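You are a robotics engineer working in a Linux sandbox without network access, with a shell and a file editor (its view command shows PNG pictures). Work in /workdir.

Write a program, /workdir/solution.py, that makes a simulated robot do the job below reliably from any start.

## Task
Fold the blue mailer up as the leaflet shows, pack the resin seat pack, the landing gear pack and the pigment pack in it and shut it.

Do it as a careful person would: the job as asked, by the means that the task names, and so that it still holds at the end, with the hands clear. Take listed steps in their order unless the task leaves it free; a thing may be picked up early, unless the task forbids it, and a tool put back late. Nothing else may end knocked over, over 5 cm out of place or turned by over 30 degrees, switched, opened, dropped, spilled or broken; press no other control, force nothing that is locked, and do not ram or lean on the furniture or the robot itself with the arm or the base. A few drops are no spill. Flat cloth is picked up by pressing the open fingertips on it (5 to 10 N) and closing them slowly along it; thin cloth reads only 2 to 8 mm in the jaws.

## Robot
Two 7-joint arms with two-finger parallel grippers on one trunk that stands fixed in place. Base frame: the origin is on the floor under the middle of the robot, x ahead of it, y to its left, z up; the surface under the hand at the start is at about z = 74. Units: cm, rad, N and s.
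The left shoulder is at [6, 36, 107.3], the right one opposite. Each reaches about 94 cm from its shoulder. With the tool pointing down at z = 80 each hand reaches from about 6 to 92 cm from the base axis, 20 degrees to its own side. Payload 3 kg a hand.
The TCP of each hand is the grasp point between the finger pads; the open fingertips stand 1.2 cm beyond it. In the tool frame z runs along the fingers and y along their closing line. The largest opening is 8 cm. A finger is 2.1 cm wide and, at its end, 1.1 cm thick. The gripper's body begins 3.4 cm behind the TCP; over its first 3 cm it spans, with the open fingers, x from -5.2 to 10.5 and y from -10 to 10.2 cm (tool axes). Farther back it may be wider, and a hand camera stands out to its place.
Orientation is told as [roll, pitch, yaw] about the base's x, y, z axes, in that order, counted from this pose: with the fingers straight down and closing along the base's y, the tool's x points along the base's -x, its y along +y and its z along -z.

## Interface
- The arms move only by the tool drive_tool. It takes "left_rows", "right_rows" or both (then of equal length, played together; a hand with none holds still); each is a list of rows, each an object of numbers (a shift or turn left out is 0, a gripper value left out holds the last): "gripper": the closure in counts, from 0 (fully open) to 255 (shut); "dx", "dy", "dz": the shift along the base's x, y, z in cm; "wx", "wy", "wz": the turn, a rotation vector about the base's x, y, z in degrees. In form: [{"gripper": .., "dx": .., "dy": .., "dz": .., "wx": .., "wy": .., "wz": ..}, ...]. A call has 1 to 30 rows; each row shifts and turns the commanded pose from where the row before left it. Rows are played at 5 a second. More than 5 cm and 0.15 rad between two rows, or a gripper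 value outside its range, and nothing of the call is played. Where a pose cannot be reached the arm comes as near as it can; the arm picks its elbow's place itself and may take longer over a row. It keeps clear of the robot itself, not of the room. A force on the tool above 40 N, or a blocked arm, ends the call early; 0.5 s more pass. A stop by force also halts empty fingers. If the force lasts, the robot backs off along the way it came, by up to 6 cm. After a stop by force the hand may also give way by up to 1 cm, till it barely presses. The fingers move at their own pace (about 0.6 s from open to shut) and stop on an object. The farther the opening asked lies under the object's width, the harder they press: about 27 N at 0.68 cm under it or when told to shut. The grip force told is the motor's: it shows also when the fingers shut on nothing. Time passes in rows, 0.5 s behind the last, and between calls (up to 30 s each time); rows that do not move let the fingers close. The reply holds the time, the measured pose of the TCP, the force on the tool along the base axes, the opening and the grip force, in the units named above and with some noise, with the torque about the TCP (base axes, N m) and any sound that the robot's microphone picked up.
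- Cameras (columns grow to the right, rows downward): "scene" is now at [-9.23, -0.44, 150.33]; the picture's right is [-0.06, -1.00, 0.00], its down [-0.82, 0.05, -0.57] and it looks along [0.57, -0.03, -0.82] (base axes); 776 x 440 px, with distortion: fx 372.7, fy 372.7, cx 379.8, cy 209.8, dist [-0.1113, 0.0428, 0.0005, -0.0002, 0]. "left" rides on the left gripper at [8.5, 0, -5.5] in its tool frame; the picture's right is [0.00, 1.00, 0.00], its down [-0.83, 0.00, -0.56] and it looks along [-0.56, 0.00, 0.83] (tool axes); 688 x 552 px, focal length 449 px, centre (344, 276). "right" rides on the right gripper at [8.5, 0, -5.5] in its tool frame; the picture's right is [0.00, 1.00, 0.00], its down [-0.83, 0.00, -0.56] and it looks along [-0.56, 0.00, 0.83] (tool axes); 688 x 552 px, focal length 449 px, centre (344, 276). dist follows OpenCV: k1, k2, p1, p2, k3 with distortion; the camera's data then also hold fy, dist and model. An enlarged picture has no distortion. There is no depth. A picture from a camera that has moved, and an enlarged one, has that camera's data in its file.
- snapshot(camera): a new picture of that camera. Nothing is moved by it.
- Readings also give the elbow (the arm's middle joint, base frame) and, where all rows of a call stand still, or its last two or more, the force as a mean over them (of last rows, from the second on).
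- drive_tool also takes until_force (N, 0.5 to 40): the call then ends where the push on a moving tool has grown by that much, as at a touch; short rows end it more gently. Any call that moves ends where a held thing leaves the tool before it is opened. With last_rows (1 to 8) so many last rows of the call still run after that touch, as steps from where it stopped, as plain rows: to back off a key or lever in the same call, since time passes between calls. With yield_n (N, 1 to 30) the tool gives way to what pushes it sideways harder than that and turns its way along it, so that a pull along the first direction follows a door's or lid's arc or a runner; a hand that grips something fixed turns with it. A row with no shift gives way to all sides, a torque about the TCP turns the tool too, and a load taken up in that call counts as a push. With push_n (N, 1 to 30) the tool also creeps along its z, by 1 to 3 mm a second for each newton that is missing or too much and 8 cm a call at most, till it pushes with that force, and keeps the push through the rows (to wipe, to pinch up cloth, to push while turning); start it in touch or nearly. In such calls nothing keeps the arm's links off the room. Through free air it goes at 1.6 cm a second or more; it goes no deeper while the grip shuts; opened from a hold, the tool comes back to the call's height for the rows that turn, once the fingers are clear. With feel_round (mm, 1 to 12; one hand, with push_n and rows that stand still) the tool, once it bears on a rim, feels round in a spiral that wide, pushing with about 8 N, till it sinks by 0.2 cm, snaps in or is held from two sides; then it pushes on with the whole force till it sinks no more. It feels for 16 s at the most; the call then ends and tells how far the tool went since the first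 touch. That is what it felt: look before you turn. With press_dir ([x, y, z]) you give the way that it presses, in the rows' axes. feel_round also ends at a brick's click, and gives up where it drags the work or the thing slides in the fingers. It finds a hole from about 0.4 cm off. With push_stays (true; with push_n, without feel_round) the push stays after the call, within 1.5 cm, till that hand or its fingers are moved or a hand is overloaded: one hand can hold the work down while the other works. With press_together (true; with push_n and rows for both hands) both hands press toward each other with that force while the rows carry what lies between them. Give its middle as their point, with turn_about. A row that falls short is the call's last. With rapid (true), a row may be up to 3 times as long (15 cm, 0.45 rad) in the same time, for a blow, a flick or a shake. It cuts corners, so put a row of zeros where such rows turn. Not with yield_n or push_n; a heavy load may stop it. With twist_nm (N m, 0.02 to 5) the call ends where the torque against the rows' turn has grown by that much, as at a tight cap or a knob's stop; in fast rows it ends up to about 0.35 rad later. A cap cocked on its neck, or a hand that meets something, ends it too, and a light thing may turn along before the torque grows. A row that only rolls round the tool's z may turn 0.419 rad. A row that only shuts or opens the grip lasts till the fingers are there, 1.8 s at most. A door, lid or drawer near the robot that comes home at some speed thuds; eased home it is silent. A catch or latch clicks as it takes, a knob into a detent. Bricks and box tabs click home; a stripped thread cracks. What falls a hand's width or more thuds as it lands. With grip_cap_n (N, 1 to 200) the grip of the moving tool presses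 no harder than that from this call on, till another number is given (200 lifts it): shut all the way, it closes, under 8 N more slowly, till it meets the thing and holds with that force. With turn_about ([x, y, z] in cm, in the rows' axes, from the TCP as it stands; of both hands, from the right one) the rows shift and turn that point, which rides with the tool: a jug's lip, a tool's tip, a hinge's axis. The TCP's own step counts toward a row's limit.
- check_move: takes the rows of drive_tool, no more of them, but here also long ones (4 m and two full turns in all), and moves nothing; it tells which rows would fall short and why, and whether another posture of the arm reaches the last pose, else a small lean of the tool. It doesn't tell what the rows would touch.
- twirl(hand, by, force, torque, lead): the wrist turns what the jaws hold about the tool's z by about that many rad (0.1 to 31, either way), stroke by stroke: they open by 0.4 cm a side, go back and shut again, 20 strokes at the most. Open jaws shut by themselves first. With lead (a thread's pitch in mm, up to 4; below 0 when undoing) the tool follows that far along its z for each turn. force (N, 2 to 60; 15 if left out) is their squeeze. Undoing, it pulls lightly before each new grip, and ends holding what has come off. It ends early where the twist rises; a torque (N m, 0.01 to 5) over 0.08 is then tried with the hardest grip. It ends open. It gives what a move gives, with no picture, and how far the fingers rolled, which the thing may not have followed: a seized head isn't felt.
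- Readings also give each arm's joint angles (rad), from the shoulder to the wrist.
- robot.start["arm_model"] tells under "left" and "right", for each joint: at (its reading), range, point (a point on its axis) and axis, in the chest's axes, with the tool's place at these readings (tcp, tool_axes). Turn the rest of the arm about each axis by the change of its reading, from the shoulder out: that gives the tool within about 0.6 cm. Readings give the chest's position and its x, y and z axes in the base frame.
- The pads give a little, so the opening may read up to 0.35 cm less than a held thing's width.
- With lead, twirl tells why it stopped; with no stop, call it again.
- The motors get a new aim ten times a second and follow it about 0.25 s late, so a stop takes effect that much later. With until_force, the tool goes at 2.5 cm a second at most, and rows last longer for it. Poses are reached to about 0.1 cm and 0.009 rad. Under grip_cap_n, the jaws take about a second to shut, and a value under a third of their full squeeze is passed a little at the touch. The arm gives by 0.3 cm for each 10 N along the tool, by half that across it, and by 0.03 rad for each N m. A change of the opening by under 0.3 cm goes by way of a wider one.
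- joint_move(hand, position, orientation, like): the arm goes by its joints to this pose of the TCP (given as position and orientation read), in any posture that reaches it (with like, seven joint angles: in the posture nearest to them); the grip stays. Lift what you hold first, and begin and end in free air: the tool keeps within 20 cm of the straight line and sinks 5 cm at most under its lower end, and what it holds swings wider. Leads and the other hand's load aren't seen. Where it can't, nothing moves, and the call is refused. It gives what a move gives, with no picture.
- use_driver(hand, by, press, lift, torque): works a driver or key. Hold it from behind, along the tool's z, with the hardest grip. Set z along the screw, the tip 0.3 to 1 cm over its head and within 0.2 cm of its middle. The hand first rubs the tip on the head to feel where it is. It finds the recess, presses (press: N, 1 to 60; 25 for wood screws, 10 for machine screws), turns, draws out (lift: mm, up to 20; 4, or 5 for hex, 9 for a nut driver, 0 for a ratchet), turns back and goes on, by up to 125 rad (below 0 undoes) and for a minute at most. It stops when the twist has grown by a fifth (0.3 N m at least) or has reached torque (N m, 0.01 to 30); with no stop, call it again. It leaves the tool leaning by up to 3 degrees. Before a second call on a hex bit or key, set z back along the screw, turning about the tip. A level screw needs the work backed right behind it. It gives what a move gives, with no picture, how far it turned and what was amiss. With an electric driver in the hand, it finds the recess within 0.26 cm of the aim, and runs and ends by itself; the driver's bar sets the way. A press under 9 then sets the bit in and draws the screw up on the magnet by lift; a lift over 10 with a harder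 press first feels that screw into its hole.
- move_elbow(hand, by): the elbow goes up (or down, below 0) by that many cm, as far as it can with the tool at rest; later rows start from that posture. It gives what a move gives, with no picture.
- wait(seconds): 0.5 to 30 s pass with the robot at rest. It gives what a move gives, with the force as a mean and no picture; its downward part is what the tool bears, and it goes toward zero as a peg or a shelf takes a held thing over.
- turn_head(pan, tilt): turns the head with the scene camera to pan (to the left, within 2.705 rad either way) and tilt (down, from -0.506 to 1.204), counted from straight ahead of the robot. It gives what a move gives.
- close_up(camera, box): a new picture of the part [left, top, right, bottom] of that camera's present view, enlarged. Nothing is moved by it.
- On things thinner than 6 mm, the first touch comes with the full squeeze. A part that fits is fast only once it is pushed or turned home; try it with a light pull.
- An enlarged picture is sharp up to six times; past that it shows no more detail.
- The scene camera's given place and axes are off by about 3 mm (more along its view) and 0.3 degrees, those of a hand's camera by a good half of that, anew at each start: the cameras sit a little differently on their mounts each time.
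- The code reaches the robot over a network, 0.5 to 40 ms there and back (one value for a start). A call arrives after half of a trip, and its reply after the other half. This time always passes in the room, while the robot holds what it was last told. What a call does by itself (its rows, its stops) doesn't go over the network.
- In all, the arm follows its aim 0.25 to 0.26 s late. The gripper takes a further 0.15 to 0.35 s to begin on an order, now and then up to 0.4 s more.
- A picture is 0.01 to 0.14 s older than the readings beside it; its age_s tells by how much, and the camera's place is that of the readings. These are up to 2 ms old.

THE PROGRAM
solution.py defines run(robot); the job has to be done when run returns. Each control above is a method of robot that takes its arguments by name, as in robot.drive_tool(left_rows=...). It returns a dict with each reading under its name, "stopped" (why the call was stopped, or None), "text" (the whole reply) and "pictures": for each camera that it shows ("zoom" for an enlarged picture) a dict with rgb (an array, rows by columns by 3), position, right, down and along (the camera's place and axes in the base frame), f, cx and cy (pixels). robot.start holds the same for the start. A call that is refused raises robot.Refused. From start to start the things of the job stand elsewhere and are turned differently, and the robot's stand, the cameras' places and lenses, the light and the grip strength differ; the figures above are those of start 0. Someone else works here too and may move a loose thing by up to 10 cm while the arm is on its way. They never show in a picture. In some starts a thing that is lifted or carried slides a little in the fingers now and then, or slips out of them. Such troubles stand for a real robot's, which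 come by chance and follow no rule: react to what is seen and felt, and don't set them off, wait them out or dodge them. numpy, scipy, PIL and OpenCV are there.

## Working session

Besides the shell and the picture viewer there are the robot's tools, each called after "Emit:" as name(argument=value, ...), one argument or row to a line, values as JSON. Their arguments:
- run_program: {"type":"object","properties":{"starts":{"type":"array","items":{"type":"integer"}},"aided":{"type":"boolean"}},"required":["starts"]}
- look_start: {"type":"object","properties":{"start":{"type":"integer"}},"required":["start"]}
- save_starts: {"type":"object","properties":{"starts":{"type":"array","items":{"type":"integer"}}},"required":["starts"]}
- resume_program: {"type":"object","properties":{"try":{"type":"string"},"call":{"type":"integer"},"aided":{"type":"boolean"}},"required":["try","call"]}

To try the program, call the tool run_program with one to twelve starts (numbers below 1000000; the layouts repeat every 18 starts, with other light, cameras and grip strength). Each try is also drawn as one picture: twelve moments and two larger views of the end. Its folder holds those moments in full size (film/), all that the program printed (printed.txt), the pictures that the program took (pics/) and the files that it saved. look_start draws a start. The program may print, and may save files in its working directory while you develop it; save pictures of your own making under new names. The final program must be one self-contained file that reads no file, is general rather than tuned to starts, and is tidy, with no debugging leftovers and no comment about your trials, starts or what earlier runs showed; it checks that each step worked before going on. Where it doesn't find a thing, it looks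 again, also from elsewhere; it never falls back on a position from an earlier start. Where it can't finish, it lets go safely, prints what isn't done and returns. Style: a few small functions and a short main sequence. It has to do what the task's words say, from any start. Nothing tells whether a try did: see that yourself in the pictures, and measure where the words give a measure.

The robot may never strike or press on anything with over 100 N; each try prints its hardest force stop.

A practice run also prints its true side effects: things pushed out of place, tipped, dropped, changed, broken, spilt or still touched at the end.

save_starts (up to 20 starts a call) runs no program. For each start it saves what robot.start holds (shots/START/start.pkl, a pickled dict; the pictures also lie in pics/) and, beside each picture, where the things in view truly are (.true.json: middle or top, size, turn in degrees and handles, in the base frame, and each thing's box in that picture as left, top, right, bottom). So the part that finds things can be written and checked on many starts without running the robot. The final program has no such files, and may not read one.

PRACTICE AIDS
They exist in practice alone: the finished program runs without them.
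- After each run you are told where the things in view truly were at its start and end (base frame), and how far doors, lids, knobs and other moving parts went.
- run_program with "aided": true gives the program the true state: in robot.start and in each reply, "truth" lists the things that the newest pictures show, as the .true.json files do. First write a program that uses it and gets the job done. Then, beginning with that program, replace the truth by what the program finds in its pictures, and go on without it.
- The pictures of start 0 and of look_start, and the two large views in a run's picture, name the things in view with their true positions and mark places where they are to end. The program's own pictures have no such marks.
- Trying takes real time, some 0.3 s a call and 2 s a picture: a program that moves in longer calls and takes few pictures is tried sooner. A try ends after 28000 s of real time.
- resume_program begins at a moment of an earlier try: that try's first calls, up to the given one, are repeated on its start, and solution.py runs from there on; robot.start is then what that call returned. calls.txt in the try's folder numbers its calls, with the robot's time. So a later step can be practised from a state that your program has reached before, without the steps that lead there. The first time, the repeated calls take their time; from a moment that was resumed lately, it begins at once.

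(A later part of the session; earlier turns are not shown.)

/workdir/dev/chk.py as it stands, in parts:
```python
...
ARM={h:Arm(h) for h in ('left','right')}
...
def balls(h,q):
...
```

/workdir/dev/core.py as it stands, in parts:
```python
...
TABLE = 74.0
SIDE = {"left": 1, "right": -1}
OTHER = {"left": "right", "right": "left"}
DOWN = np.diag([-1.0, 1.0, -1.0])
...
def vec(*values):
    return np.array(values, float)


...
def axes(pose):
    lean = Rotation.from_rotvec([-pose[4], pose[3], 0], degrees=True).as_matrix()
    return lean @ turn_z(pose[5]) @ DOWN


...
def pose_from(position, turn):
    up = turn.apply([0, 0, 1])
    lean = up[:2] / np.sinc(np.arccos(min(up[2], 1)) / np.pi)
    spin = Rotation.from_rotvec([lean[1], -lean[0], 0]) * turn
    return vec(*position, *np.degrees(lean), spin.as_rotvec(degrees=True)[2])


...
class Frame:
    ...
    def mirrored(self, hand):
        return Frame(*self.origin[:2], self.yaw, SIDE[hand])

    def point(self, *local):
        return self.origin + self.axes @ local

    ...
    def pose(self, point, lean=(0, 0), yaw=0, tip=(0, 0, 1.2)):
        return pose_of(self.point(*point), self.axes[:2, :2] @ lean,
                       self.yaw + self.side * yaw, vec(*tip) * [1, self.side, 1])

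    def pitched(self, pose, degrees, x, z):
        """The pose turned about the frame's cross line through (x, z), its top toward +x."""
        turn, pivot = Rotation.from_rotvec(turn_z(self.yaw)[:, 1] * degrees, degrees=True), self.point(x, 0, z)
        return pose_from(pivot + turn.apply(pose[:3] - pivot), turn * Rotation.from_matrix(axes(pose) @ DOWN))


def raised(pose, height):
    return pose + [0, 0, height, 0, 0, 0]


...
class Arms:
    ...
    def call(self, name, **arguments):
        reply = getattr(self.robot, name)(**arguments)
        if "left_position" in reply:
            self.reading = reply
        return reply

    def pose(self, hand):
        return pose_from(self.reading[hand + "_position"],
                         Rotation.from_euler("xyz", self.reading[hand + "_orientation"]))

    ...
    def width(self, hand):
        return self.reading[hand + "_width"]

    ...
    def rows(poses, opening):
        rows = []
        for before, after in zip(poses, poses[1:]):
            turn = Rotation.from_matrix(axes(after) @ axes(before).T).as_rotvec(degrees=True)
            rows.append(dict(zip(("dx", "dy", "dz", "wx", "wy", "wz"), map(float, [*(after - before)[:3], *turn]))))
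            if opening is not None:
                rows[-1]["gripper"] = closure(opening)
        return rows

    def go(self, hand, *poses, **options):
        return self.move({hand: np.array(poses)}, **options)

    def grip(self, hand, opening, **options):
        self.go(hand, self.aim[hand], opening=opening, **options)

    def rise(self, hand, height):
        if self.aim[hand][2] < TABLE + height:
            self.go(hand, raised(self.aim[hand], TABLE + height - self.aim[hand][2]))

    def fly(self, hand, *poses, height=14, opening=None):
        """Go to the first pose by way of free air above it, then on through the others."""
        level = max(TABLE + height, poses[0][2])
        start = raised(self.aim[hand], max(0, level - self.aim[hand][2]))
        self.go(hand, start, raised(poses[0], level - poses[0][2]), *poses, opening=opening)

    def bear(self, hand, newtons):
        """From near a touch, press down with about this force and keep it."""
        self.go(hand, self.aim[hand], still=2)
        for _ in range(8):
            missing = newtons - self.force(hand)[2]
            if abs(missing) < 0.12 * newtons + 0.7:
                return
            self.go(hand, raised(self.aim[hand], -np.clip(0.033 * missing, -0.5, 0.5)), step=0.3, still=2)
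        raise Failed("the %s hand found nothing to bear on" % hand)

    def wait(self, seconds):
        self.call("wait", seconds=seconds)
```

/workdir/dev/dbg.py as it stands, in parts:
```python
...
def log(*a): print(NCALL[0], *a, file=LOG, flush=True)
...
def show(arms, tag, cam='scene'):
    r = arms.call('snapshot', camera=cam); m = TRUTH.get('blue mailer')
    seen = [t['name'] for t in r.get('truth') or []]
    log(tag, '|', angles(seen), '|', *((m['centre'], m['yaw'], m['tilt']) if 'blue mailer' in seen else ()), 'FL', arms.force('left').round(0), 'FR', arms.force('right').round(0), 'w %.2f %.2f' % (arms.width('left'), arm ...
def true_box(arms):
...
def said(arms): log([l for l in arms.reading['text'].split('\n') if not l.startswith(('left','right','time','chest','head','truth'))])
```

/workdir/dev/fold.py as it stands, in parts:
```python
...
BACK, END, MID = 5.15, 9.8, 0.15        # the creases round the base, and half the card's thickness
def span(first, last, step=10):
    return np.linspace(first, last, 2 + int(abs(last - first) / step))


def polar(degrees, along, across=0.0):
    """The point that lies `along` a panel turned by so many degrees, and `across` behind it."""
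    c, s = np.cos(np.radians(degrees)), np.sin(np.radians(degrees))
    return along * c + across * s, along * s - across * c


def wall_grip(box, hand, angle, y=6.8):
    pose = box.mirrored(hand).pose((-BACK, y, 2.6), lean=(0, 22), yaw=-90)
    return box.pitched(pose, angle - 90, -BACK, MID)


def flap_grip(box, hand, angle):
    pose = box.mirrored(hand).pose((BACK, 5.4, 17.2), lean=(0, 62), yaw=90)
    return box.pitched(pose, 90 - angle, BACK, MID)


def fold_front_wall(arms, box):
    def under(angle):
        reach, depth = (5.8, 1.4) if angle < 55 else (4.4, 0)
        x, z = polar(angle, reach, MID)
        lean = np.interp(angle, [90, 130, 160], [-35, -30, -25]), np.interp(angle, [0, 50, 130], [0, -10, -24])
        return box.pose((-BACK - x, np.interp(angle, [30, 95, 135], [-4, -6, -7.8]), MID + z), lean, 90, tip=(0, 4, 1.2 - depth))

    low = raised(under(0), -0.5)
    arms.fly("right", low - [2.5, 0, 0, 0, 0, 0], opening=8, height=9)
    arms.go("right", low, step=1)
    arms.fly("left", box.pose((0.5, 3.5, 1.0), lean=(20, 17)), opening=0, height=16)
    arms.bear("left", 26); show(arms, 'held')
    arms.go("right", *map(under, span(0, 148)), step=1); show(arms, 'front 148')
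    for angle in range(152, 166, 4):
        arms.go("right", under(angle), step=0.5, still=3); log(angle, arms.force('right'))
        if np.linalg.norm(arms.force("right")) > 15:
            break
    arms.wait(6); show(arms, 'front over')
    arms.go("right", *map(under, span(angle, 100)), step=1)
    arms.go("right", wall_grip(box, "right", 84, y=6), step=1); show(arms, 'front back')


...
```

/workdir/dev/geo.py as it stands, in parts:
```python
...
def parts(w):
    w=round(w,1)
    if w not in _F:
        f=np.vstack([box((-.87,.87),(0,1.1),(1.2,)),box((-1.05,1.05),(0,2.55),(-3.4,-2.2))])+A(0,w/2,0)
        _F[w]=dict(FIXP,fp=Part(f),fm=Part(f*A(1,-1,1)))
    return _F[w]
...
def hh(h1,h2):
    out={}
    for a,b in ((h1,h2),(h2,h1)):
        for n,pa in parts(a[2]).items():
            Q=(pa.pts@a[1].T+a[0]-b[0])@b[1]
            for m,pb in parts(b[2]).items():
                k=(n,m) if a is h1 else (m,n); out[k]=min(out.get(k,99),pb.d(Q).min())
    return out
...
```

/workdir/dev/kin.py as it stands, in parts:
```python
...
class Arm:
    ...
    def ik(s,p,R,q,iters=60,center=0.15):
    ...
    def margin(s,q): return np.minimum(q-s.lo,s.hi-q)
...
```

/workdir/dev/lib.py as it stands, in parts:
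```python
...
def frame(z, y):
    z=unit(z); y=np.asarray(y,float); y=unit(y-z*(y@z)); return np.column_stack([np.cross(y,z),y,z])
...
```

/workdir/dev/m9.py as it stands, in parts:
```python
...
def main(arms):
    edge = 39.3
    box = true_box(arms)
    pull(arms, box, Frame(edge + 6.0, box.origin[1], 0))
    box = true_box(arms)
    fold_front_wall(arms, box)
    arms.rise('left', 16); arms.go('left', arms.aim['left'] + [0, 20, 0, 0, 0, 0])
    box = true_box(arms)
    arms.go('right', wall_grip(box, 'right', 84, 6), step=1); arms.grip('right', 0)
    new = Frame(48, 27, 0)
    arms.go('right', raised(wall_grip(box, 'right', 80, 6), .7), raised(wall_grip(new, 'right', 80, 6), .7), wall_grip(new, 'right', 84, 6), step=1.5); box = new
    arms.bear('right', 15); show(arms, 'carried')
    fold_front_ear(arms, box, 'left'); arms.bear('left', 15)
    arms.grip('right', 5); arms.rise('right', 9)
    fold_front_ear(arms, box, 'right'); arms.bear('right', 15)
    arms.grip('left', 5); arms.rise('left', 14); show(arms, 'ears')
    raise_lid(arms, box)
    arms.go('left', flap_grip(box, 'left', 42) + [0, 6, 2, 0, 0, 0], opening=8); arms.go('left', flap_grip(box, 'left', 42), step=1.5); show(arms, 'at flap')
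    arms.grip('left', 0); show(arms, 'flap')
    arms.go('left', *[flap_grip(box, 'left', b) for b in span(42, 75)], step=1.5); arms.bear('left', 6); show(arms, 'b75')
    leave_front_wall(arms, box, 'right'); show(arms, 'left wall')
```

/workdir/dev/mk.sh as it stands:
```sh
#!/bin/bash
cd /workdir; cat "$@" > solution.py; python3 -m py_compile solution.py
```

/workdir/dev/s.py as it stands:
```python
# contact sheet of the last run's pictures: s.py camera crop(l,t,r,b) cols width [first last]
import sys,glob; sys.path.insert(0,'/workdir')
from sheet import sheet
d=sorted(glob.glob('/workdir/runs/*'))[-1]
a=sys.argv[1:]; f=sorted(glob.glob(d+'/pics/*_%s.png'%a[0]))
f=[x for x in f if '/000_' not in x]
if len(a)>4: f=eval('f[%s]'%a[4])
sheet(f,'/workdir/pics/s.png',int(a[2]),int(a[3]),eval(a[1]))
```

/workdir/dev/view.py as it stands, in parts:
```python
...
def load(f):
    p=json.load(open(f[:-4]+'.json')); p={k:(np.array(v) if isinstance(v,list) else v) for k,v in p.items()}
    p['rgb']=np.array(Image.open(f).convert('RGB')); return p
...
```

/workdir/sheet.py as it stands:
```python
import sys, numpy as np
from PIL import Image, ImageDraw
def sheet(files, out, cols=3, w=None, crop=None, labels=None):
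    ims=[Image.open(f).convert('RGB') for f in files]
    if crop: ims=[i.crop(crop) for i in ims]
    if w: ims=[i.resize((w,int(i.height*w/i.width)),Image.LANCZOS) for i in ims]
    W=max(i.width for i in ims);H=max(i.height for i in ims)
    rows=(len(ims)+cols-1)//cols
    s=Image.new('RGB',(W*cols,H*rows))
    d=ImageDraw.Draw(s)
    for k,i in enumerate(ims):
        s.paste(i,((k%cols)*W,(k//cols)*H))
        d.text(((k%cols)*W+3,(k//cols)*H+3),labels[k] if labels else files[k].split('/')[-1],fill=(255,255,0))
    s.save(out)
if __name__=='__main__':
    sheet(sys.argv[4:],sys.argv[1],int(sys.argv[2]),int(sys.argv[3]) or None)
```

Emit:
run_program(
  starts=[13],
  aided=true,
)

```text
start 13: the program ran to its end; ended at 81 s after 50 calls; force stops 0; side effects: mailer front is still touched; mailer left front ear is still touched; picture: runs/041_start13/film.png
truly, at the start (base frame, cm): blue mailer middle [53.3, 16.5, 74.1], turned -83.0 degrees; resin seat pack middle [51.8, -32.4, 75.2], turned 169.0 degrees; blue mailer inside top [53.7, 16.5, 74.3], turned -83.0 degrees; landing gear pack middle [52.7, -25.3, 75.2], turned 172.0 degrees; pigment pack middle [53.7, -18.2, 75.2], turned 175.0 degrees; spares tray middle [52.7, -25.3, 74.4], turned 172.0 degrees; blue mailer left outer wall middle [51.7, 29.1, 74.1], turned to -0.0 degrees (shut 90.0, open 0.0); blue mailer front wall middle [45.4, 15.4, 74.1], turned to 0.0 degrees (shut 90.0, open 0.0); blue mailer left front ear middle [44.0, 27.1, 74.1], turned to -0.0 degrees (shut 90.0, open 0.0); blue mailer left wall top middle [51.3, 32.3, 74.1], turned to -0.0 degrees (shut 90.0, open 0.0); blue mailer left back ear middle [59.7, 29.1, 74.1], turned to 0.0 degrees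 (shut 90.0, open 0.0); blue mailer back wall middle [61.3, 17.5, 74.1], turned to -0.0 degrees (shut 90.0, open 0.0); blue mailer left inner wall middle [50.9, 35.5, 74.1], turned to -0.0 degrees (shut 90.0, open 0.0); blue mailer right inner wall middle [55.8, -2.5, 74.1], turned to -0.0 degrees (shut 90.0, open 0.0); blue mailer right front ear middle [47.0, 3.8, 74.1], turned to -0.0 degrees (shut 90.0, open 0.0); blue mailer right outer wall middle [55.0, 3.8, 74.1], turned to -0.0 degrees (shut 90.0, open 0.0)
truly, at the end (base frame, cm): blue mailer middle [47.8, 26.9, 74.2], turned -91.0 degrees; blue mailer inside top [48.2, 26.9, 74.3], turned -91.0 degrees; blue mailer left front ear middle [42.8, 34.2, 76.9], turned to 172.0 degrees (shut 90.0, open 0.0); blue mailer right front ear middle [41.9, 15.2, 76.9], turned to -8.8 degrees (shut 90.0, open 0.0); blue mailer front wall middle [42.4, 26.9, 77.0], turned to 84.4 degrees (shut 90.0, open 0.0); blue mailer left outer wall middle [48.0, 39.6, 74.2], turned to 0.1 degrees (shut 90.0, open 0.0); blue mailer right outer wall middle [47.6, 14.1, 74.2], turned to 0.4 degrees (shut 90.0, open 0.0); blue mailer left wall top middle [48.0, 42.8, 74.2], turned to -0.0 degrees (shut 90.0, open 0.0); blue mailer right wall top middle [47.6, 10.9, 74.2], turned to -0.0 degrees (shut 90.0, open 0.0); blue mailer left inner wall middle [48.0, 46.0, 74.2], turned to 0.0 degrees (shut 90.0, open 0.0); blue mailer left back ear middle [55.9, 38.5, 74.2], turned to 0.0 degrees (shut 90.0, open 0.0); blue mailer right inner wall middle [47.5, 7.7, 74.2], turned to 0.0 degrees (shut 90.0, open 0.0); blue mailer right back ear middle [55.6, 15.0, 74.2], turned to 0.4 degrees (shut 90.0, open 0.0); blue mailer back wall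 middle [55.9, 26.8, 74.2], turned to -0.1 degrees (shut 90.0, open 0.0); blue mailer left lid wing middle [63.9, 37.5, 74.2], turned to 0.0 degrees (shut 90.0, open 0.0); blue mailer right lid wing middle [63.6, 15.8, 74.2], turned to 0.4 degrees (shut 90.0, open 0.0)
truly, parts that move: blue mailer left outer wall turns from 90 (shut) to 0 (open) degrees: -0 at the start, -0 to 0.1 on the way, 0.1 at the end; blue mailer front wall turns from 90 (shut) to 0 (open) degrees: 0 at the start, 0 to 145.6 on the way, 84.4 at the end; blue mailer left front ear turns from 90 (shut) to 0 (open) degrees: -0 at the start, -25.5 to 172 on the way, 172 at the end; blue mailer left wall top turns from 90 (shut) to 0 (open) degrees: -0 at the start, -0 to -0 on the way, -0 at the end; blue mailer left back ear turns from 90 (shut) to 0 (open) degrees: 0 at the start, 0 to 0 on the way, 0 at the end; blue mailer back wall turns from 90 (shut) to 0 (open) degrees: -0 at the start, -0.1 to 0.9 on the way, -0.1 at the end; blue mailer left inner wall turns from 90 (shut) to 0 (open) degrees: -0 at the start, -0 to -0 on the way, 0 at the end; blue mailer right inner wall turns from 90 (shut) to 0 (open) degrees: -0 at the start, -0 to -0 on the way, 0 at the end
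```

```bash
cd /workdir; d=$(ls -d runs/*|tail -1); cat $d/log.txt; tail -1 $d/calls.txt;  python3 dev/s.py scene "(130,80,460,300)" 5 330 8:
```

```text
4 left 0.0 [57.53 36.13 75.21 -0.14  0.21  6.7 ] [-0.1  0.   2.6]
6 right 0.0 [62.12 -1.66 75.2  -0.11 -0.01  6.93] [ 0.5 -2.6  2.5]
9 pulled |  | [45.1, 16.6, 74.2] -90.0 0 FL [1. 0. 0.] FR [-1. -0.  0.] w 0.01 0.00
18 held |  | [45.2, 16.6, 74.1] -90.0 0 FL [-9.  2. 28.] FR [-0. -1. -0.] w 0.01 7.97
20 front 148 | F=134 | [45.9, 16.4, 74.1] -87.0 0 FL [ 2. -3. 23.] FR [-3.  1.  5.] w 0.01 7.97
21 152 [-4.6  1.1  8.5]
22 156 [-4.5  1.5 11.1]
23 160 [-4.6 -1.3 16.4]
25 front over | F=146 Lfe=-26 Rfe=-26 | [45.9, 16.4, 74.1] -86.0 0 FL [ 4. -2. 22.] FR [-5. -0. 14.] w 0.01 7.97
28 front back | F=86 Lfe=-11 Rfe=-11 | [45.9, 16.4, 74.1] -86.0 0 FL [ 3. -2. 24.] FR [-0.  0. -0.] w 0.01 7.98
39 carried | F=82 Lfe=-11 Rfe=-11 | [47.9, 26.9, 74.2] -90.0 0 FL [0. 0. 0.] FR [-3. -2. 17.] w 0.01 0.29
42 ear150 | F=82 Lfe=146 Rfe=-9 | [48.0, 26.8, 74.2] -90.0 0 FL [ 1. -0. -0.] FR [ 0. -2. 13.] w 5.06 0.29
46 ear pinched | F=83 Lfe=172 Rfe=-10 | [47.9, 26.9, 74.2] -90.0 0 FL [ 2. -1. -0.] FR [ 0. -1. 14.] w 0.66 0.30
50 FAILED the right hand fell short of its pose [-0.2 -0.3 -2.6 -2.5 -0.9  0.2]
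50 ['right hand out of reach, approached as far as the arm can: row 2 (row 2: joint 6, 7 at its end (1 is at the shoulder); short by 2.0 cm and 0.017 rad)', "right joints allow a turn about the tool's z of: [0.0, -5.76]"] [0.021, 0.262, 0.033, 2.676, 1.4, 0.38, -2.899] [1.072, 0.976, -0.267, 1.269, -2.515, -0.578, 2.04] [ 42.57  34.29  77.75  -6.3   22.41 -91.14] [ 42.28  20.23  80.38  -8.25 -22.93  91.36] [ 1.7 -3.  17.8] [ 0.2  0.1 -0.8]
50 81.3 s drive_tool
```

```bash
cd /workdir; python3 - <<'EOF'
s=open('dev/core.py').read()
s=s.replace('''    def bear(self''','''    def park(self, hand):
        """Take the hand out of the way and unwind its arm to the posture that it began in."""
        self.rise(hand, 24)
        home = vec(42, 50 if hand == "left" else -22, TABLE + 28, 0, 0, 0)
        self.go(hand, np.append(home[:3], self.aim[hand][3:] / 2))
        self.call("joint_move", hand=hand, position=list(home[:3]), orientation=[0, 0, 0],
                  like=list(self.robot.start[hand + "_joint angles"]))
        self.aim[hand] = self.pose(hand)

    def bear(self''')
open('dev/core.py','w').write(s)
s=open('dev/m9.py').read()
s=s.replace('''    arms.rise('left', 16); arms.go('left', arms.aim['left'] + [0, 20, 0, 0, 0, 0])
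''','''    arms.go('right', arms.aim['right'] + [0, -6, 8, 0, 0, 0]); arms.park('left'); arms.park('right'); log(arms.reading['left_joint angles'], arms.reading['right_joint angles'])
''').replace("arms.go('right', wall_grip(box, 'right', 84, 6), step=1); arms.grip","arms.fly('right', wall_grip(box, 'right', 84, 6), opening=5); arms.grip")
open('dev/m9.py','w').write(s)
s=open('dev/dbg.py').read()
s=s.replace("'w %.2f %.2f' % (arms.width('left'), arms.width('right')))","'w %.2f %.2f' % (arms.width('left'), arms.width('right')), *tight(arms))")
s+='''def tight(arms):
    lo, hi = np.array([-2.86, -1.73, -2.86, 0.1, -2.86, -0.58, -3.65]), np.array([2.86, 1.73, 2.86, 3.04, 2.86, 3.12, 2.08]); out = []
    for h in SIDE:
        q = np.array(arms.reading[h + '_joint angles']); lo, hi = np.array(arms.robot.start['arm_model'][h]['range']).T; m = np.minimum(q - lo, hi - q)
        if m.min() < .25: out.append('%s j%d %.2f' % (h[0].upper(), m.argmin() + 1, m.min()))
    return out
'''
open('dev/dbg.py','w').write(s)
EOF
dev/mk.sh dev/core.py dev/dbg.py dev/fold.py dev/m9.py
```

```text
(no output)
```

Emit:
run_program(
  starts=[13],
  aided=true,
)

```text
start 13: the program ran to its end; ended at 61 s after 37 calls; force stops 0; side effects: none; picture: runs/042_start13/film.png
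truly, at the start (base frame, cm): blue mailer middle [53.3, 16.5, 74.1], turned -83.0 degrees; resin seat pack middle [51.8, -32.4, 75.2], turned 169.0 degrees; blue mailer inside top [53.7, 16.5, 74.3], turned -83.0 degrees; landing gear pack middle [52.7, -25.3, 75.2], turned 172.0 degrees; pigment pack middle [53.7, -18.2, 75.2], turned 175.0 degrees; spares tray middle [52.7, -25.3, 74.4], turned 172.0 degrees; blue mailer left outer wall middle [51.7, 29.1, 74.1], turned to -0.0 degrees (shut 90.0, open 0.0); blue mailer front wall middle [45.4, 15.4, 74.1], turned to 0.0 degrees (shut 90.0, open 0.0); blue mailer left front ear middle [44.0, 27.1, 74.1], turned to -0.0 degrees (shut 90.0, open 0.0); blue mailer left wall top middle [51.3, 32.3, 74.1], turned to -0.0 degrees (shut 90.0, open 0.0); blue mailer left back ear middle [59.7, 29.1, 74.1], turned to 0.0 degrees (shut 90.0, open 0.0); blue mailer back wall middle [61.3, 17.5, 74.1], turned to -0.0 degrees (shut 90.0, open 0.0); blue mailer left inner wall middle [50.9, 35.5, 74.1], turned to -0.0 degrees (shut 90.0, open 0.0); blue mailer right inner wall middle [55.8, -2.5, 74.1], turned to -0.0 degrees (shut 90.0, open 0.0); blue mailer right front ear middle [47.0, 3.8, 74.1], turned to -0.0 degrees (shut 90.0, open 0.0); blue mailer right outer wall middle [55.0, 3.8, 74.1], turned to -0.0 degrees (shut 90.0, open 0.0)
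truly, at the end (base frame, cm): blue mailer middle [45.5, 16.5, 74.2], turned -86.0 degrees; resin seat pack middle [51.8, -32.4, 75.2], turned 169.0 degrees; blue mailer inside top [45.9, 16.6, 74.3], turned -86.0 degrees; landing gear pack middle [52.7, -25.3, 75.2], turned 172.0 degrees; pigment pack middle [53.7, -18.2, 75.2], turned 175.0 degrees; blue mailer right front ear middle [40.4, 4.5, 76.9], turned to -12.6 degrees (shut 90.0, open 0.0); blue mailer front wall middle [40.2, 16.2, 77.0], turned to 86.9 degrees (shut 90.0, open 0.0); blue mailer right outer wall middle [46.2, 3.8, 74.2], turned to 0.1 degrees (shut 90.0, open 0.0); blue mailer right wall top middle [46.4, 0.6, 74.2], turned to -0.0 degrees (shut 90.0, open 0.0); blue mailer right inner wall middle [46.6, -2.6, 74.2], turned to 0.0 degrees (shut 90.0, open 0.0); blue mailer right back ear middle [54.1, 5.3, 74.2], turned to 0.0 degrees (shut 90.0, open 0.0); blue mailer back wall middle [53.5, 17.0, 74.2], turned to 0.1 degrees (shut 90.0, open 0.0); blue mailer left front ear middle [39.0, 27.8, 76.9], turned to -12.6 degrees (shut 90.0, open 0.0); blue mailer right lid wing middle [62.1, 6.7, 74.2], turned to 0.0 degrees (shut 90.0, open 0.0); blue mailer left inner wall middle [44.3, 35.6, 74.2], turned to -0.0 degrees (shut 90.0, open 0.0); blue mailer left wall top middle [44.5, 32.5, 74.2], turned to -0.0 degrees (shut 90.0, open 0.0)
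truly, parts that move: blue mailer left outer wall turns from 90 (shut) to 0 (open) degrees: -0 at the start, -0 to -0 on the way, 0 at the end; blue mailer front wall turns from 90 (shut) to 0 (open) degrees: 0 at the start, 0 to 146.8 on the way, 86.9 at the end; blue mailer left front ear turns from 90 (shut) to 0 (open) degrees: -0 at the start, -27.9 to -0 on the way, -12.6 at the end; blue mailer left wall top turns from 90 (shut) to 0 (open) degrees: -0 at the start, -0 to -0 on the way, -0 at the end; blue mailer left back ear turns from 90 (shut) to 0 (open) degrees: 0 at the start, 0 to 0 on the way, 0 at the end; blue mailer back wall turns from 90 (shut) to 0 (open) degrees: -0 at the start, -0 to 0.1 on the way, 0.1 at the end; blue mailer left inner wall turns from 90 (shut) to 0 (open) degrees: -0 at the start, -0 to -0 on the way, -0 at the end; blue mailer right inner wall turns from 90 (shut) to 0 (open) degrees: -0 at the start, -0 to -0 on the way, 0 at the end
```

```bash
cd /workdir; d=$(ls -d runs/*|tail -1); tail -n +6 $d/log.txt; tail -1 $d/calls.txt;  python3 dev/s.py scene "(130,80,460,300)" 5 330 8:
```

```text
25 152 [-6.2  0.1  8. ]
26 156 [-6.3  0.4 12.5]
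27 160 [-6.2  1.1 14.1]
29 front over | F=147 Lfe=-28 Rfe=-28 | [45.7, 16.4, 74.1] -87.0 0 FL [ 4. -2. 23.] FR [-5.  1. 13.] w 0.01 7.96
32 front back | F=87 Lfe=-13 Rfe=-13 | [45.7, 16.4, 74.1] -87.0 0 FL [ 3. -4. 23.] FR [-1. -1.  1.] w 0.01 7.96 R j6 0.11
37 FAILED the right hand fell short of its pose [ 0.  -0.2 -2.2 -0.5 -0.6 -0.1]
37 ['right hand out of reach, approached as far as the arm can: row 4 (row 4: joint 5, 6, 7 at its end (1 is at the shoulder); short by 1.2 cm and 0.017 rad)', "right joints allow a turn about the tool's z of: [0.0, -5.585]"] [-0.11, -0.445, -0.26, 2.651, -0.141, 0.929, -0.262] [0.611, 0.323, 0.148, 1.923, -2.827, -0.569, 2.059] [ 41.96  49.97 102.     0.11  -0.11  -0.11] [ 39.61   4.03  95.77  -6.22 -22.69  91.02] [ 0.6 -0.3 -0.2] [-0.4  0.  -0.3]
37 60.8 s drive_tool
Traceback (most recent call last):
  File "/workdir/dev/s.py", line 8, in <module>
    sheet(f,'/workdir/pics/s.png',int(a[2]),int(a[3]),eval(a[1]))
    ~~~~~^^^^^^^^^^^^^^^^^^^^^^^^^^^^^^^^^^^^^^^^^^^^^^^^^^^^^^^^
  File "/workdir/sheet.py", line 7, in sheet
    W=max(i.width for i in ims);H=max(i.height for i in ims)
ValueError: max() iterable argument is empty
```

```bash
cd /workdir; python3 - <<'EOF'
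s=open('dev/fold.py').read()
s=s.replace('''    arms.go("right", *map(under, span(angle, 100)), step=1)
    arms.go("right", wall_grip(box, "right", 84, y=6), step=1); show(arms, 'front back')
''','''    arms.go("right", *map(under, span(angle, 60)), step=1); show(arms, 'front back'); log(arms.reading['right_joint angles'])
    arms.park("left")
    arms.park("right")
''')
open('dev/fold.py','w').write(s)
s=open('dev/m9.py').read()
s=s.replace('''arms.go('right', arms.aim['right'] + [0, -6, 8, 0, 0, 0]); arms.park('left'); arms.park('right'); ''','')
open('dev/m9.py','w').write(s)
EOF
dev/mk.sh dev/core.py dev/dbg.py dev/fold.py dev/m9.py
```

```text
(no output)
```

Emit:
run_program(
  starts=[13],
  aided=true,
)

```text
start 13: the program ran to its end; ended at 48 s after 28 calls; force stops 1, the hardest at 40 N; side effects: none; picture: runs/043_start13/film.png
truly, at the start (base frame, cm): blue mailer middle [53.3, 16.5, 74.1], turned -83.0 degrees; resin seat pack middle [51.8, -32.4, 75.2], turned 169.0 degrees; blue mailer inside top [53.7, 16.5, 74.3], turned -83.0 degrees; landing gear pack middle [52.7, -25.3, 75.2], turned 172.0 degrees; pigment pack middle [53.7, -18.2, 75.2], turned 175.0 degrees; spares tray middle [52.7, -25.3, 74.4], turned 172.0 degrees; blue mailer left outer wall middle [51.7, 29.1, 74.1], turned to -0.0 degrees (shut 90.0, open 0.0); blue mailer front wall middle [45.4, 15.4, 74.1], turned to 0.0 degrees (shut 90.0, open 0.0); blue mailer left front ear middle [44.0, 27.1, 74.1], turned to -0.0 degrees (shut 90.0, open 0.0); blue mailer left wall top middle [51.3, 32.3, 74.1], turned to -0.0 degrees (shut 90.0, open 0.0); blue mailer left back ear middle [59.7, 29.1, 74.1], turned to 0.0 degrees (shut 90.0, open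 0.0); blue mailer back wall middle [61.3, 17.5, 74.1], turned to -0.0 degrees (shut 90.0, open 0.0); blue mailer left inner wall middle [50.9, 35.5, 74.1], turned to -0.0 degrees (shut 90.0, open 0.0); blue mailer right inner wall middle [55.8, -2.5, 74.1], turned to -0.0 degrees (shut 90.0, open 0.0); blue mailer right front ear middle [47.0, 3.8, 74.1], turned to -0.0 degrees (shut 90.0, open 0.0); blue mailer right outer wall middle [55.0, 3.8, 74.1], turned to -0.0 degrees (shut 90.0, open 0.0)
truly, at the end (base frame, cm): blue mailer middle [45.7, 16.5, 74.2], turned -86.0 degrees; resin seat pack middle [51.8, -32.4, 75.2], turned 169.0 degrees; blue mailer inside top [46.1, 16.6, 74.3], turned -86.0 degrees; landing gear pack middle [52.7, -25.3, 75.2], turned 172.0 degrees; pigment pack middle [53.7, -18.2, 75.2], turned 175.0 degrees; blue mailer front wall middle [40.4, 16.2, 77.0], turned to 86.5 degrees (shut 90.0, open 0.0); blue mailer right front ear middle [40.7, 4.5, 76.9], turned to -12.3 degrees (shut 90.0, open 0.0); blue mailer left front ear middle [39.1, 27.8, 76.9], turned to -12.3 degrees (shut 90.0, open 0.0); blue mailer right outer wall middle [46.5, 3.8, 74.2], turned to 0.0 degrees (shut 90.0, open 0.0); blue mailer back wall middle [53.7, 17.1, 74.2], turned to 0.1 degrees (shut 90.0, open 0.0); blue mailer left outer wall middle [44.8, 29.2, 74.2], turned to 0.0 degrees (shut 90.0, open 0.0); blue mailer left back ear middle [52.8, 28.8, 74.2], turned to 0.0 degrees (shut 90.0, open 0.0); blue mailer right wall top middle [46.7, 0.6, 74.2], turned to -0.0 degrees (shut 90.0, open 0.0); blue mailer left wall top middle [44.6, 32.5, 74.2], turned to -0.0 degrees (shut 90.0, open 0.0); blue mailer right back ear middle [54.3, 5.3, 74.2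], turned to 0.0 degrees (shut 90.0, open 0.0); blue mailer right inner wall middle [47.0, -2.6, 74.2], turned to 0.0 degrees (shut 90.0, open 0.0)
truly, parts that move: blue mailer left outer wall turns from 90 (shut) to 0 (open) degrees: -0 at the start, -0 to -0 on the way, 0 at the end; blue mailer front wall turns from 90 (shut) to 0 (open) degrees: 0 at the start, 0 to 146.3 on the way, 86.5 at the end; blue mailer left front ear turns from 90 (shut) to 0 (open) degrees: -0 at the start, -27.9 to -0 on the way, -12.3 at the end; blue mailer left wall top turns from 90 (shut) to 0 (open) degrees: -0 at the start, -0 to -0 on the way, -0 at the end; blue mailer left back ear turns from 90 (shut) to 0 (open) degrees: 0 at the start, 0 to 0 on the way, 0 at the end; blue mailer back wall turns from 90 (shut) to 0 (open) degrees: -0 at the start, -0 to 0.1 on the way, 0.1 at the end; blue mailer left inner wall turns from 90 (shut) to 0 (open) degrees: -0 at the start, -0 to -0 on the way, 0 at the end; blue mailer right inner wall turns from 90 (shut) to 0 (open) degrees: -0 at the start, -0 to -0 on the way, 0 at the end
```

```bash
cd /workdir; d=$(ls -d runs/*|tail -1); tail -n +8 $d/log.txt; tail -1 $d/calls.txt;  python3 dev/s.py scene "(130,80,460,300)" 5 330 8:
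```

```text
23 160 [-4.4  0.8 15. ]
25 front over | F=146 Lfe=-28 Rfe=-28 | [45.9, 16.4, 74.1] -86.0 0 FL [ 3. -3. 23.] FR [-1.  1. 13.] w 0.01 7.91
27 front back | F=87 Lfe=-12 Rfe=-12 | [45.9, 16.4, 74.1] -86.0 0 FL [ 3. -3. 22.] FR [0. 1. 1.] w 0.01 7.99
27 [0.935, 0.506, -0.014, 2.142, -1.742, 0.347, 1.014]
28 FAILED a move was stopped: stopped in row 4 (right hand): the force on the tool passed its limit at 40 N (the readings are from after the stop) (hand on the other arm); the commanded pose is now the measured one
28 ["left joints allow a turn about the tool's z of: [4.538, -2.269]", 'stops so far: 1, the hardest at 40 N', 'stopped in row 4 (right hand): the force on the tool passed its limit at 40 N (the readings are from after the stop) (hand on the other arm); the commanded pose is now the measured one'] [0.106, 0.248, 0.141, 2.423, 0.459, 0.808, -0.106] [0.944, 0.48, -0.012, 2.155, -1.829, 0.375, 1.126] [46.47 21.06 83.62 20.16 16.52  1.24] [ 40.51  11.27  82.2  -37.74 -13.32  88.5 ] [0.4 0.6 0.2] [-0.5 -0.2  0.3]
28 47.6 s drive_tool
Traceback (most recent call last):
  File "/workdir/dev/s.py", line 8, in <module>
    sheet(f,'/workdir/pics/s.png',int(a[2]),int(a[3]),eval(a[1]))
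    ~~~~~^^^^^^^^^^^^^^^^^^^^^^^^^^^^^^^^^^^^^^^^^^^^^^^^^^^^^^^^
  File "/workdir/sheet.py", line 7, in sheet
    W=max(i.width for i in ims);H=max(i.height for i in ims)
ValueError: max() iterable argument is empty
```

```bash
cd /workdir; python3 - <<'EOF'
s=open('dev/fold.py').read()
s=s.replace('''    arms.park("left")
''','''    arms.go("left", arms.aim["left"] + [1, 1, 1.5, 0, 0, 0], arms.aim["left"] + [3, 12, 4, 0, 0, 0])
    arms.park("left")
''')
open('dev/fold.py','w').write(s)
EOF
cat > dev/dry.py <<'EOF'
"""dry run of solution.py: hand-hand, arm-arm, table and joint clearances per source line. dry.py [edge] [y]"""
import sys,os,pickle,traceback; sys.path.insert(0,'/workdir/dev'); os.chdir('/tmp')
from chk import *
from scipy.spatial.transform import Rotation as Rot
G={}; exec(compile(open('/workdir/solution.py').read(),'solution.py','exec'),G)
S=pickle.load(open('/workdir/shots/13/start.pkl','rb'))
class Fake:
    class Refused(Exception): pass
    start=S
    def __init__(s):
        s.p={h:np.array(S[h+'_position'],float) for h in ARM}; s.R={h:DOWN.copy() for h in ARM}; s.w={h:8. for h in ARM}; s.q={h:np.array(S[h+'_joint angles']) for h in ARM}; s.t=0; s.n=0
    def read(s):
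        r={'stopped':None,'text':'','truth':[],'pictures':{}}; s.n+=1
        for h in ARM: r.update({h+'_position':s.p[h].copy(),h+'_orientation':Rot.from_matrix(s.R[h]@DOWN).as_euler('xyz'),h+'_force':[0,0,20.],h+'_width':max(s.w[h],.3),h+'_joint angles':s.q[h]})
        return r
    def drive_tool(s,left_rows=None,right_rows=None,**k):
        rows={'left':left_rows,'right':right_rows}; n=len(left_rows or right_rows); bad={}; s.t+=n*.2+.5
        def note(k,v,lim,txt):
            if v<lim and v<bad.get(k,(99,))[0]: bad[k]=(v,txt)
        for i in range(n):
            for h,rs in rows.items():
                if not rs: continue
                r=rs[i]; d=A(*[r.get(c,0) for c in('dx','dy','dz')]); w=A(*[r.get(c,0) for c in('wx','wy','wz')])
                assert np.linalg.norm(d)<=5 and np.linalg.norm(w)<=8.59,(d,w)
                s.p[h]=s.p[h]+d; s.R[h]=Rot.from_rotvec(w,degrees=True).as_matrix()@s.R[h]
                if 'gripper' in r: s.w[h]=8*(1-r['gripper']/255)
                s.q[h],e=ARM[h].ik(s.p[h],s.R[h],s.q[h],10,0.03); m=ARM[h].margin(s.q[h])
                note(h[0]+'j',m.min()-(e>.3)*e,.12,'j%d'%(m.argmin()+1))
                z={n_:(pa.v@s.R[h][2]+s.p[h][2]-74).min() for n_,pa in parts(s.w[h]).items() if n_ not in('fp','fm') and (pa.v@s.R[h][0]+s.p[h][0]).max()>EDGE}
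                if z: note(h[0]+'table',min(z.values()),.7,min(z,key=z.get))
            if i%2 and i<n-1: continue
            hs=[(s.p[h],s.R[h],s.w[h]) for h in ARM]
            if np.linalg.norm(hs[0][0]-hs[1][0])<34:
                d=hh(*hs); k=min(d,key=d.get); note('hh',d[k],1.5,'/'.join(k))
                b={h:balls(h,s.q[h]) for h in ARM}; bl,br=b['left'],b['right']
                note('arm',(np.linalg.norm(bl[:,None,:3]-br[None,:,:3],axis=2)-bl[:,3,None]-br[None,:,3]).min(),3,'aa')
                for h,o in(('left','right'),('right','left')):
                    P=np.vstack([pa.pts for k,pa in parts(s.w[o]).items() if k!='link6'])@s.R[o].T+s.p[o]
                    note('arm',(np.linalg.norm(b[h][:,None,:3]-P[None],axis=2)-b[h][:,3,None]).min(),3,h[0]+'arm')
        if bad:
            f=[x for x in traceback.extract_stack() if x.filename=='solution.py' and x.name not in('move','go','call','_counted','run','guarded','grip','fly','rise')]
            print('/'.join('%s:%d'%(x.name,x.lineno) for x in f[-2:]),' '.join('%s %.1f %s;'%(k,*v) for k,v in bad.items()))
        return s.read()
    def joint_move(s,hand,position,orientation,like=None):
        s.p[hand]=np.array(position); s.R[hand]=Rot.from_euler('xyz',orientation).as_matrix()@DOWN; s.q[hand],_=ARM[hand].ik(s.p[hand],s.R[hand],like,40,.03); return s.read()
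    def __getattr__(s,n): return lambda **k: s.read()
EDGE=float(sys.argv[1]) if len(sys.argv)>1 else 39.3; Y=float(sys.argv[2]) if len(sys.argv)>2 else 16
G['EDGE']=EDGE; G['DRY']=True; G['BOX']=[G['Frame'](EDGE+6,Y,0)]
G['Arms'].bear=lambda s,h,n: s.go(h,G['raised'](s.aim[h],-.3))
G['true_box']=lambda arms: G['BOX'][0]
G['show']=lambda *a,**k: None
f=Fake(); G['main'](G['Arms'](f)); print('calls',f.n,'time',round(f.t))
EOF
sed -i 's/^    edge = 39.3/    edge = EDGE/; s/    new = Frame(48, 27, 0)/    new = BOX[0] = Frame(max(44, edge + 9), 27, 0)/' dev/m9.py; echo "EDGE = 39.3; DRY = False; BOX = [None]" >> dev/dbg.py
dev/mk.sh dev/core.py dev/dbg.py dev/fold.py dev/m9.py; time python3 dev/dry.py
```

```text
main:327/fold_front_wall:264 rtable -1.1 body;
main:327/fold_front_wall:265 rtable -1.1 body;
main:327/fold_front_wall:268 rtable -0.6 body; hh 0.5 body/fm; arm 3.0 larm;
main:327/fold_front_wall:274 hh 0.8 body/fm;
main:334/fold_front_ear:286 lj 0.1 j4;
calls 58 time 100
real	0m6.376s
user	0m5.696s
sys	0m0.578s
```

```bash
cd /workdir; python3 - <<'EOF'
s=open('dev/core.py').read()
i=s.index('    def pitched'); j=s.index('def raised')
s=s[:i]+'''    def turned(self, pose, degrees, pivot):
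        """The pose turned by a rotation vector about a point, both in this frame."""
        turn = self.axes @ Rotation.from_rotvec(degrees, degrees=True).as_matrix() @ self.axes.T
        pivot = self.point(*pivot)
        return pose_from(pivot + turn @ (pose[:3] - pivot), Rotation.from_matrix(turn @ axes(pose) @ DOWN))

    def pitched(self, pose, degrees, x, z):
        """The pose turned about the frame's cross line through (x, z), its top toward +x."""
        return self.turned(pose, (0, degrees, 0), (x, 0, z))


'''+s[j:]
s=s.replace('''        for before, after in zip(poses, poses[1:]):''','''        openings = [None] * len(poses) if opening is None else np.linspace(*np.resize(opening, 2), len(poses))
        for before, after, opening in zip(poses, poses[1:], openings[1:]):''')
open('dev/core.py','w').write(s)
EOF
cat >> dev/fold.py <<'EOF'


def fold_back_ear(arms, box, hand):
    """The fingers begin wide open, which keeps the hand's camera in front of the lid's wing."""
    def behind(angle):
        y, x = polar(angle, 3.4, 1.1)
        opening = np.interp(angle, [60, 105], [7, 0])
        return box.mirrored(hand).pose((BACK - x, 9.45 + y, 1.5), (0, 44), 90, tip=(0, -opening / 2, 1.2))

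    arms.fly(hand, behind(-15) + [0, 5 * SIDE[hand], 0.5, 0, 0, 0], opening=7, height=8)
    arms.go(hand, *map(behind, span(-15, 60, 15)), step=1.2); show(arms, 'be60')
    arms.go(hand, *map(behind, span(60, 105, 15)), step=0.6, opening=(7, 0)); show(arms, 'be105')
    arms.go(hand, *map(behind, span(105, 122)), step=0.8)
    arms.wait(4); show(arms, 'be122')
    arms.go(hand, behind(105), behind(105) + [0, 8 * SIDE[hand], 1, 0, 0, 0], step=1.5); show(arms, 'be out')


def raise_side(arms, box, hand):
    side, holder = box.mirrored(hand), OTHER[hand]
    sunk = arms.aim[holder] - flap_grip(box, holder, 90)

    def under(angle):
        reach, depth = (12.0, 1.6) if angle < 46 else (10.4, 0)
        y, z = polar(angle, reach, MID)
        return side.pose((-2.5, END + y, MID + z), (0, 44), 90, tip=(0.9, 0, 1.2 - depth))

    leant = flap_grip(box, holder, 70) + sunk
    arms.fly(hand, under(14) + [0, 4.5 * SIDE[hand], 0, 0, 0, 0], height=6)
    arms.go(holder, leant, side.turned(leant, (9, 0, 0), (0, -22, 0)), step=1.5); show(arms, 'lifted')
    arms.go(hand, under(14), step=1.5)
    arms.go(holder, leant, step=1); show(arms, 'down')
    arms.go(hand, *map(under, span(14, 60)), step=1.2); show(arms, 'side60')
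    arms.go(hand, *map(under, span(60, 87)), step=1.2); show(arms, 'side87')
    arms.go(hand, straddle(side, 10.3 - 1.1 + 1.1, 10.2, 0, 20, 1.1), step=1.5); show(arms, 'turned')
    arms.go(holder, *[flap_grip(box, holder, b) + sunk for b in span(70, 92)], step=1); show(arms, 'upright')


def straddle(side, y, z, opening, lean, back=0):
    return side.pose((-1.2, y, z), (0, lean), tip=(0, -opening / 2 - back, 1.2))


def roll_side(arms, box, hand):
    side = box.mirrored(hand)
    arms.go(hand, straddle(side, 10.3, 10.2, 4.5, 20, 1.1), step=0.5, opening=(0, 4.5)); show(arms, 'opened')
    for b in (110, 135, 160):
        y, z = polar(b, 4.1); arms.go(hand, straddle(side, 9.7 + y, 6.15 + z, 4.5, 18, 1.1), step=.8, still=2); show(arms, 'over%d' % b)
    for y, z, w, lean in ((6.6, 6.2, 4.5, 15), (6.6, 4.5, 4, 6), (7, 2.8, 3.2, 0), (7.6, 1.9, 2.5, 0), (8.4, 1.8, 1.6, 0)):
        arms.go(hand, straddle(side, y, z, w, lean), step=.6, still=2, opening=w); show(arms, 'roll%s' % z); said(arms)
    arms.go(hand, straddle(side, 8.95, 1.8, 1, 0), step=.6, still=4, opening=0); said(arms); show(arms, 'shut')
    arms.grip(hand, 4); arms.rise(hand, 14); show(arms, 'free')
EOF
cat >> dev/m9.py <<'EOF'
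    arms.go('left', *[flap_grip(box, 'left', b) + arms.aim['left'] - flap_grip(box, 'left', 75) for b in span(75, 90)], step=1); arms.bear('left', 8); show(arms, 'b90')
    fold_back_ear(arms, box, 'right')
    raise_side(arms, box, 'right')
    roll_side(arms, box, 'right')
EOF
sed -i "s/^def said.*/def said(arms):\n    t = [l for l in arms.reading['text'].split('\\\\n') if not l.startswith(('left','right','time','chest','head','truth','stops so'))]\n    if t: log(t)/" dev/dbg.py
dev/mk.sh dev/core.py dev/dbg.py dev/fold.py dev/m9.py; time python3 dev/dry.py
```

```text
main:385/fold_front_wall:272 rtable -1.1 body;
main:385/fold_front_wall:273 rtable -1.1 body;
main:385/fold_front_wall:276 rtable -0.6 body; hh 0.5 body/fm; arm 3.0 larm;
main:385/fold_front_wall:282 hh 0.8 body/fm;
main:392/fold_front_ear:294 lj 0.1 j4;
calls 86 time 151
real	0m7.429s
user	0m6.858s
sys	0m0.634s
```

Emit:
run_program(
  starts=[13],
  aided=true,
)

```text
start 13: the program ran to its end; ended at 58 s after 33 calls; force stops 0; side effects: none; picture: runs/044_start13/film.png
truly, at the start (base frame, cm): blue mailer middle [53.3, 16.5, 74.1], turned -83.0 degrees; resin seat pack middle [51.8, -32.4, 75.2], turned 169.0 degrees; blue mailer inside top [53.7, 16.5, 74.3], turned -83.0 degrees; landing gear pack middle [52.7, -25.3, 75.2], turned 172.0 degrees; pigment pack middle [53.7, -18.2, 75.2], turned 175.0 degrees; spares tray middle [52.7, -25.3, 74.4], turned 172.0 degrees; blue mailer left outer wall middle [51.7, 29.1, 74.1], turned to -0.0 degrees (shut 90.0, open 0.0); blue mailer front wall middle [45.4, 15.4, 74.1], turned to 0.0 degrees (shut 90.0, open 0.0); blue mailer left front ear middle [44.0, 27.1, 74.1], turned to -0.0 degrees (shut 90.0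, open 0.0); blue mailer left wall top middle [51.3, 32.3, 74.1], turned to -0.0 degrees (shut 90.0, open 0.0); blue mailer left back ear middle [59.7, 29.1, 74.1], turned to 0.0 degrees (shut 90.0, open 0.0); blue mailer back wall middle [61.3, 17.5, 74.1], turned to -0.0 degrees (shut 90.0, open 0.0); blue mailer left inner wall middle [50.9, 35.5, 74.1], turned to -0.0 degrees (shut 90.0, open 0.0); blue mailer right inner wall middle [55.8, -2.5, 74.1], turned to -0.0 degrees (shut 90.0, open 0.0); blue mailer right front ear middle [47.0, 3.8, 74.1], turned to -0.0 degrees (shut 90.0, open 0.0); blue mailer right outer wall middle [55.0, 3.8, 74.1], turned to -0.0 degrees (shut 90.0, open 0.0)
truly, at the end (base frame, cm): blue mailer middle [46.1, 16.9, 74.2], turned -86.0 degrees; resin seat pack middle [51.8, -32.4, 75.2], turned 169.0 degrees; blue mailer inside top [46.5, 16.9, 74.3], turned -86.0 degrees; landing gear pack middle [52.7, -25.3, 75.2], turned 172.0 degrees; pigment pack middle [53.7, -18.2, 75.2], turned 175.0 degrees; spares tray middle [52.7, -25.3, 74.4], turned 172.0 degrees; blue mailer left inner wall middle [44.8, 36.0, 74.2], turned to 0.0 degrees (shut 90.0, open 0.0); blue mailer left wall top middle [45.0, 32.8, 74.2], turned to -0.0 degrees (shut 90.0, open 0.0); blue mailer right inner wall middle [47.3, -2.2, 74.2], turned to 0.0 degrees (shut 90.0, open 0.0); blue mailer left front ear middle [39.6, 28.2, 76.9], turned to -10.9 degrees (shut 90.0, open 0.0); blue mailer right wall top middle [47.1, 0.9, 74.2], turned to -0.0 degrees (shut 90.0, open 0.0); blue mailer left outer wall middle [45.2, 29.6, 74.2], turned to 0.0 degrees (shut 90.0, open 0.0); blue mailer right front ear middle [41.1, 4.8, 76.9], turned to -10.9 degrees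 (shut 90.0, open 0.0); blue mailer left back ear middle [53.2, 29.1, 74.2], turned to 0.0 degrees (shut 90.0, open 0.0); blue mailer right outer wall middle [46.9, 4.2, 74.2], turned to 0.0 degrees (shut 90.0, open 0.0); blue mailer right back ear middle [54.7, 5.7, 74.2], turned to 0.0 degrees (shut 90.0, open 0.0)
truly, parts that move: blue mailer left outer wall turns from 90 (shut) to 0 (open) degrees: -0 at the start, -0 to -0 on the way, 0 at the end; blue mailer front wall turns from 90 (shut) to 0 (open) degrees: 0 at the start, 0 to 145.8 on the way, 86.1 at the end; blue mailer left front ear turns from 90 (shut) to 0 (open) degrees: -0 at the start, -26 to -0 on the way, -10.9 at the end; blue mailer left wall top turns from 90 (shut) to 0 (open) degrees: -0 at the start, -0 to -0 on the way, -0 at the end; blue mailer left back ear turns from 90 (shut) to 0 (open) degrees: 0 at the start, 0 to 0 on the way, 0 at the end; blue mailer back wall turns from 90 (shut) to 0 (open) degrees: -0 at the start, -0 to 0.1 on the way, 0 at the end; blue mailer left inner wall turns from 90 (shut) to 0 (open) degrees: -0 at the start, -0 to -0 on the way, 0 at the end; blue mailer right inner wall turns from 90 (shut) to 0 (open) degrees: -0 at the start, -0 to -0 on the way, 0 at the end
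```

```bash
cd /workdir; d=$(ls -d runs/*|tail -1); tail -n +9 $d/log.txt; tail -1 $d/calls.txt;  python3 dev/s.py scene "(130,80,460,300)" 5 330 8:
```

```text
25 front over | F=146 Lfe=-26 Rfe=-26 | [46.0, 16.4, 74.1] -86.0 0 FL [ 3. -3. 22.] FR [-3. -1. 14.] w 0.01 7.96
27 front back | F=86 Lfe=-11 Rfe=-11 | [46.0, 16.4, 74.1] -86.0 0 FL [ 3. -4. 22.] FR [ 1.  0. -1.] w 0.01 8.00
27 [0.922, 0.506, 0.002, 2.14, -1.742, 0.353, 1.007]
33 FAILED a move was stopped: stopped in row 11 (right hand): the arm was blocked (forearm on something outside); the commanded pose is now the measured one
33 ["right joints allow a turn about the tool's z of: [3.316, -4.014]", 'the right forearm leant on something, up to 16 N', 'stops so far: 1', 'stopped in row 11 (right hand): the arm was blocked (forearm on something outside); the commanded pose is now the measured one'] [-0.103, -0.447, -0.265, 2.653, -0.145, 0.925, -0.257] [0.684, -0.557, -0.309, 2.862, -0.377, 0.497, -0.143] [ 41.97  50.02 101.98   0.    -0.11   0.11] [ 42.   -19.77 101.48 -18.49  -6.6   48.05] [-0.2  0.9  0.3] [ 0.2  0.4 -0.3]
33 58.1 s drive_tool
Traceback (most recent call last):
  File "/workdir/dev/s.py", line 8, in <module>
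    sheet(f,'/workdir/pics/s.png',int(a[2]),int(a[3]),eval(a[1]))
    ~~~~~^^^^^^^^^^^^^^^^^^^^^^^^^^^^^^^^^^^^^^^^^^^^^^^^^^^^^^^^
  File "/workdir/sheet.py", line 7, in sheet
    W=max(i.width for i in ims);H=max(i.height for i in ims)
ValueError: max() iterable argument is empty
```

```bash
cd /workdir; python3 - <<'EOF'
s=open('dev/core.py').read()
i=s.index('        self.rise(hand, 24)'); j=s.index('        self.aim[hand] = self.pose(hand)\n\n    def bear')
s=s[:i]+'''        self.rise(hand, 26)
        x, y, z, *_, yaw = self.aim[hand]
        self.go(hand, vec(max(x, 48), y + 8 * SIDE[hand], z, 0, 0, yaw / 2))
        self.call("joint_move", hand=hand, position=[48, 52 if hand == "left" else -20, TABLE + 28],
                  orientation=[0, 0, 0], like=list(self.robot.start[hand + "_joint angles"]))
'''+s[j:]
open('dev/core.py','w').write(s)
s=open('dev/dbg.py').read()
s=s.replace("    return out\n","    if arms.reading['right_elbow'][1] < -42: out.append('Relbow %.0f' % arms.reading['right_elbow'][1])\n    return out\n") if 'Relbow' not in s else s
open('dev/dbg.py','w').write(s)
s=open('dev/dry.py').read()
s=s.replace("                z={n_","                if h=='right': note('elbow',ARM[h].fk(s.q[h])[2][3][1]+48,3,'')\n                z={n_")
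open('dev/dry.py','w').write(s)
EOF
grep -n Relbow dev/dbg.py; dev/mk.sh dev/core.py dev/dbg.py dev/fold.py dev/m9.py; time python3 dev/dry.py
```

```text
48:    if arms.reading['right_elbow'][1] < -42: out.append('Relbow %.0f' % arms.reading['right_elbow'][1])
main:386/fold_front_wall:273 rtable -1.1 body;
main:386/fold_front_wall:274 rtable -1.1 body;
main:386/fold_front_wall:277 rtable -0.6 body; hh 0.5 body/fm; arm 3.0 larm;
main:386/fold_front_wall:283 hh 0.8 body/fm;
calls 86 time 151
real	0m9.783s
user	0m8.284s
sys	0m0.851s
```

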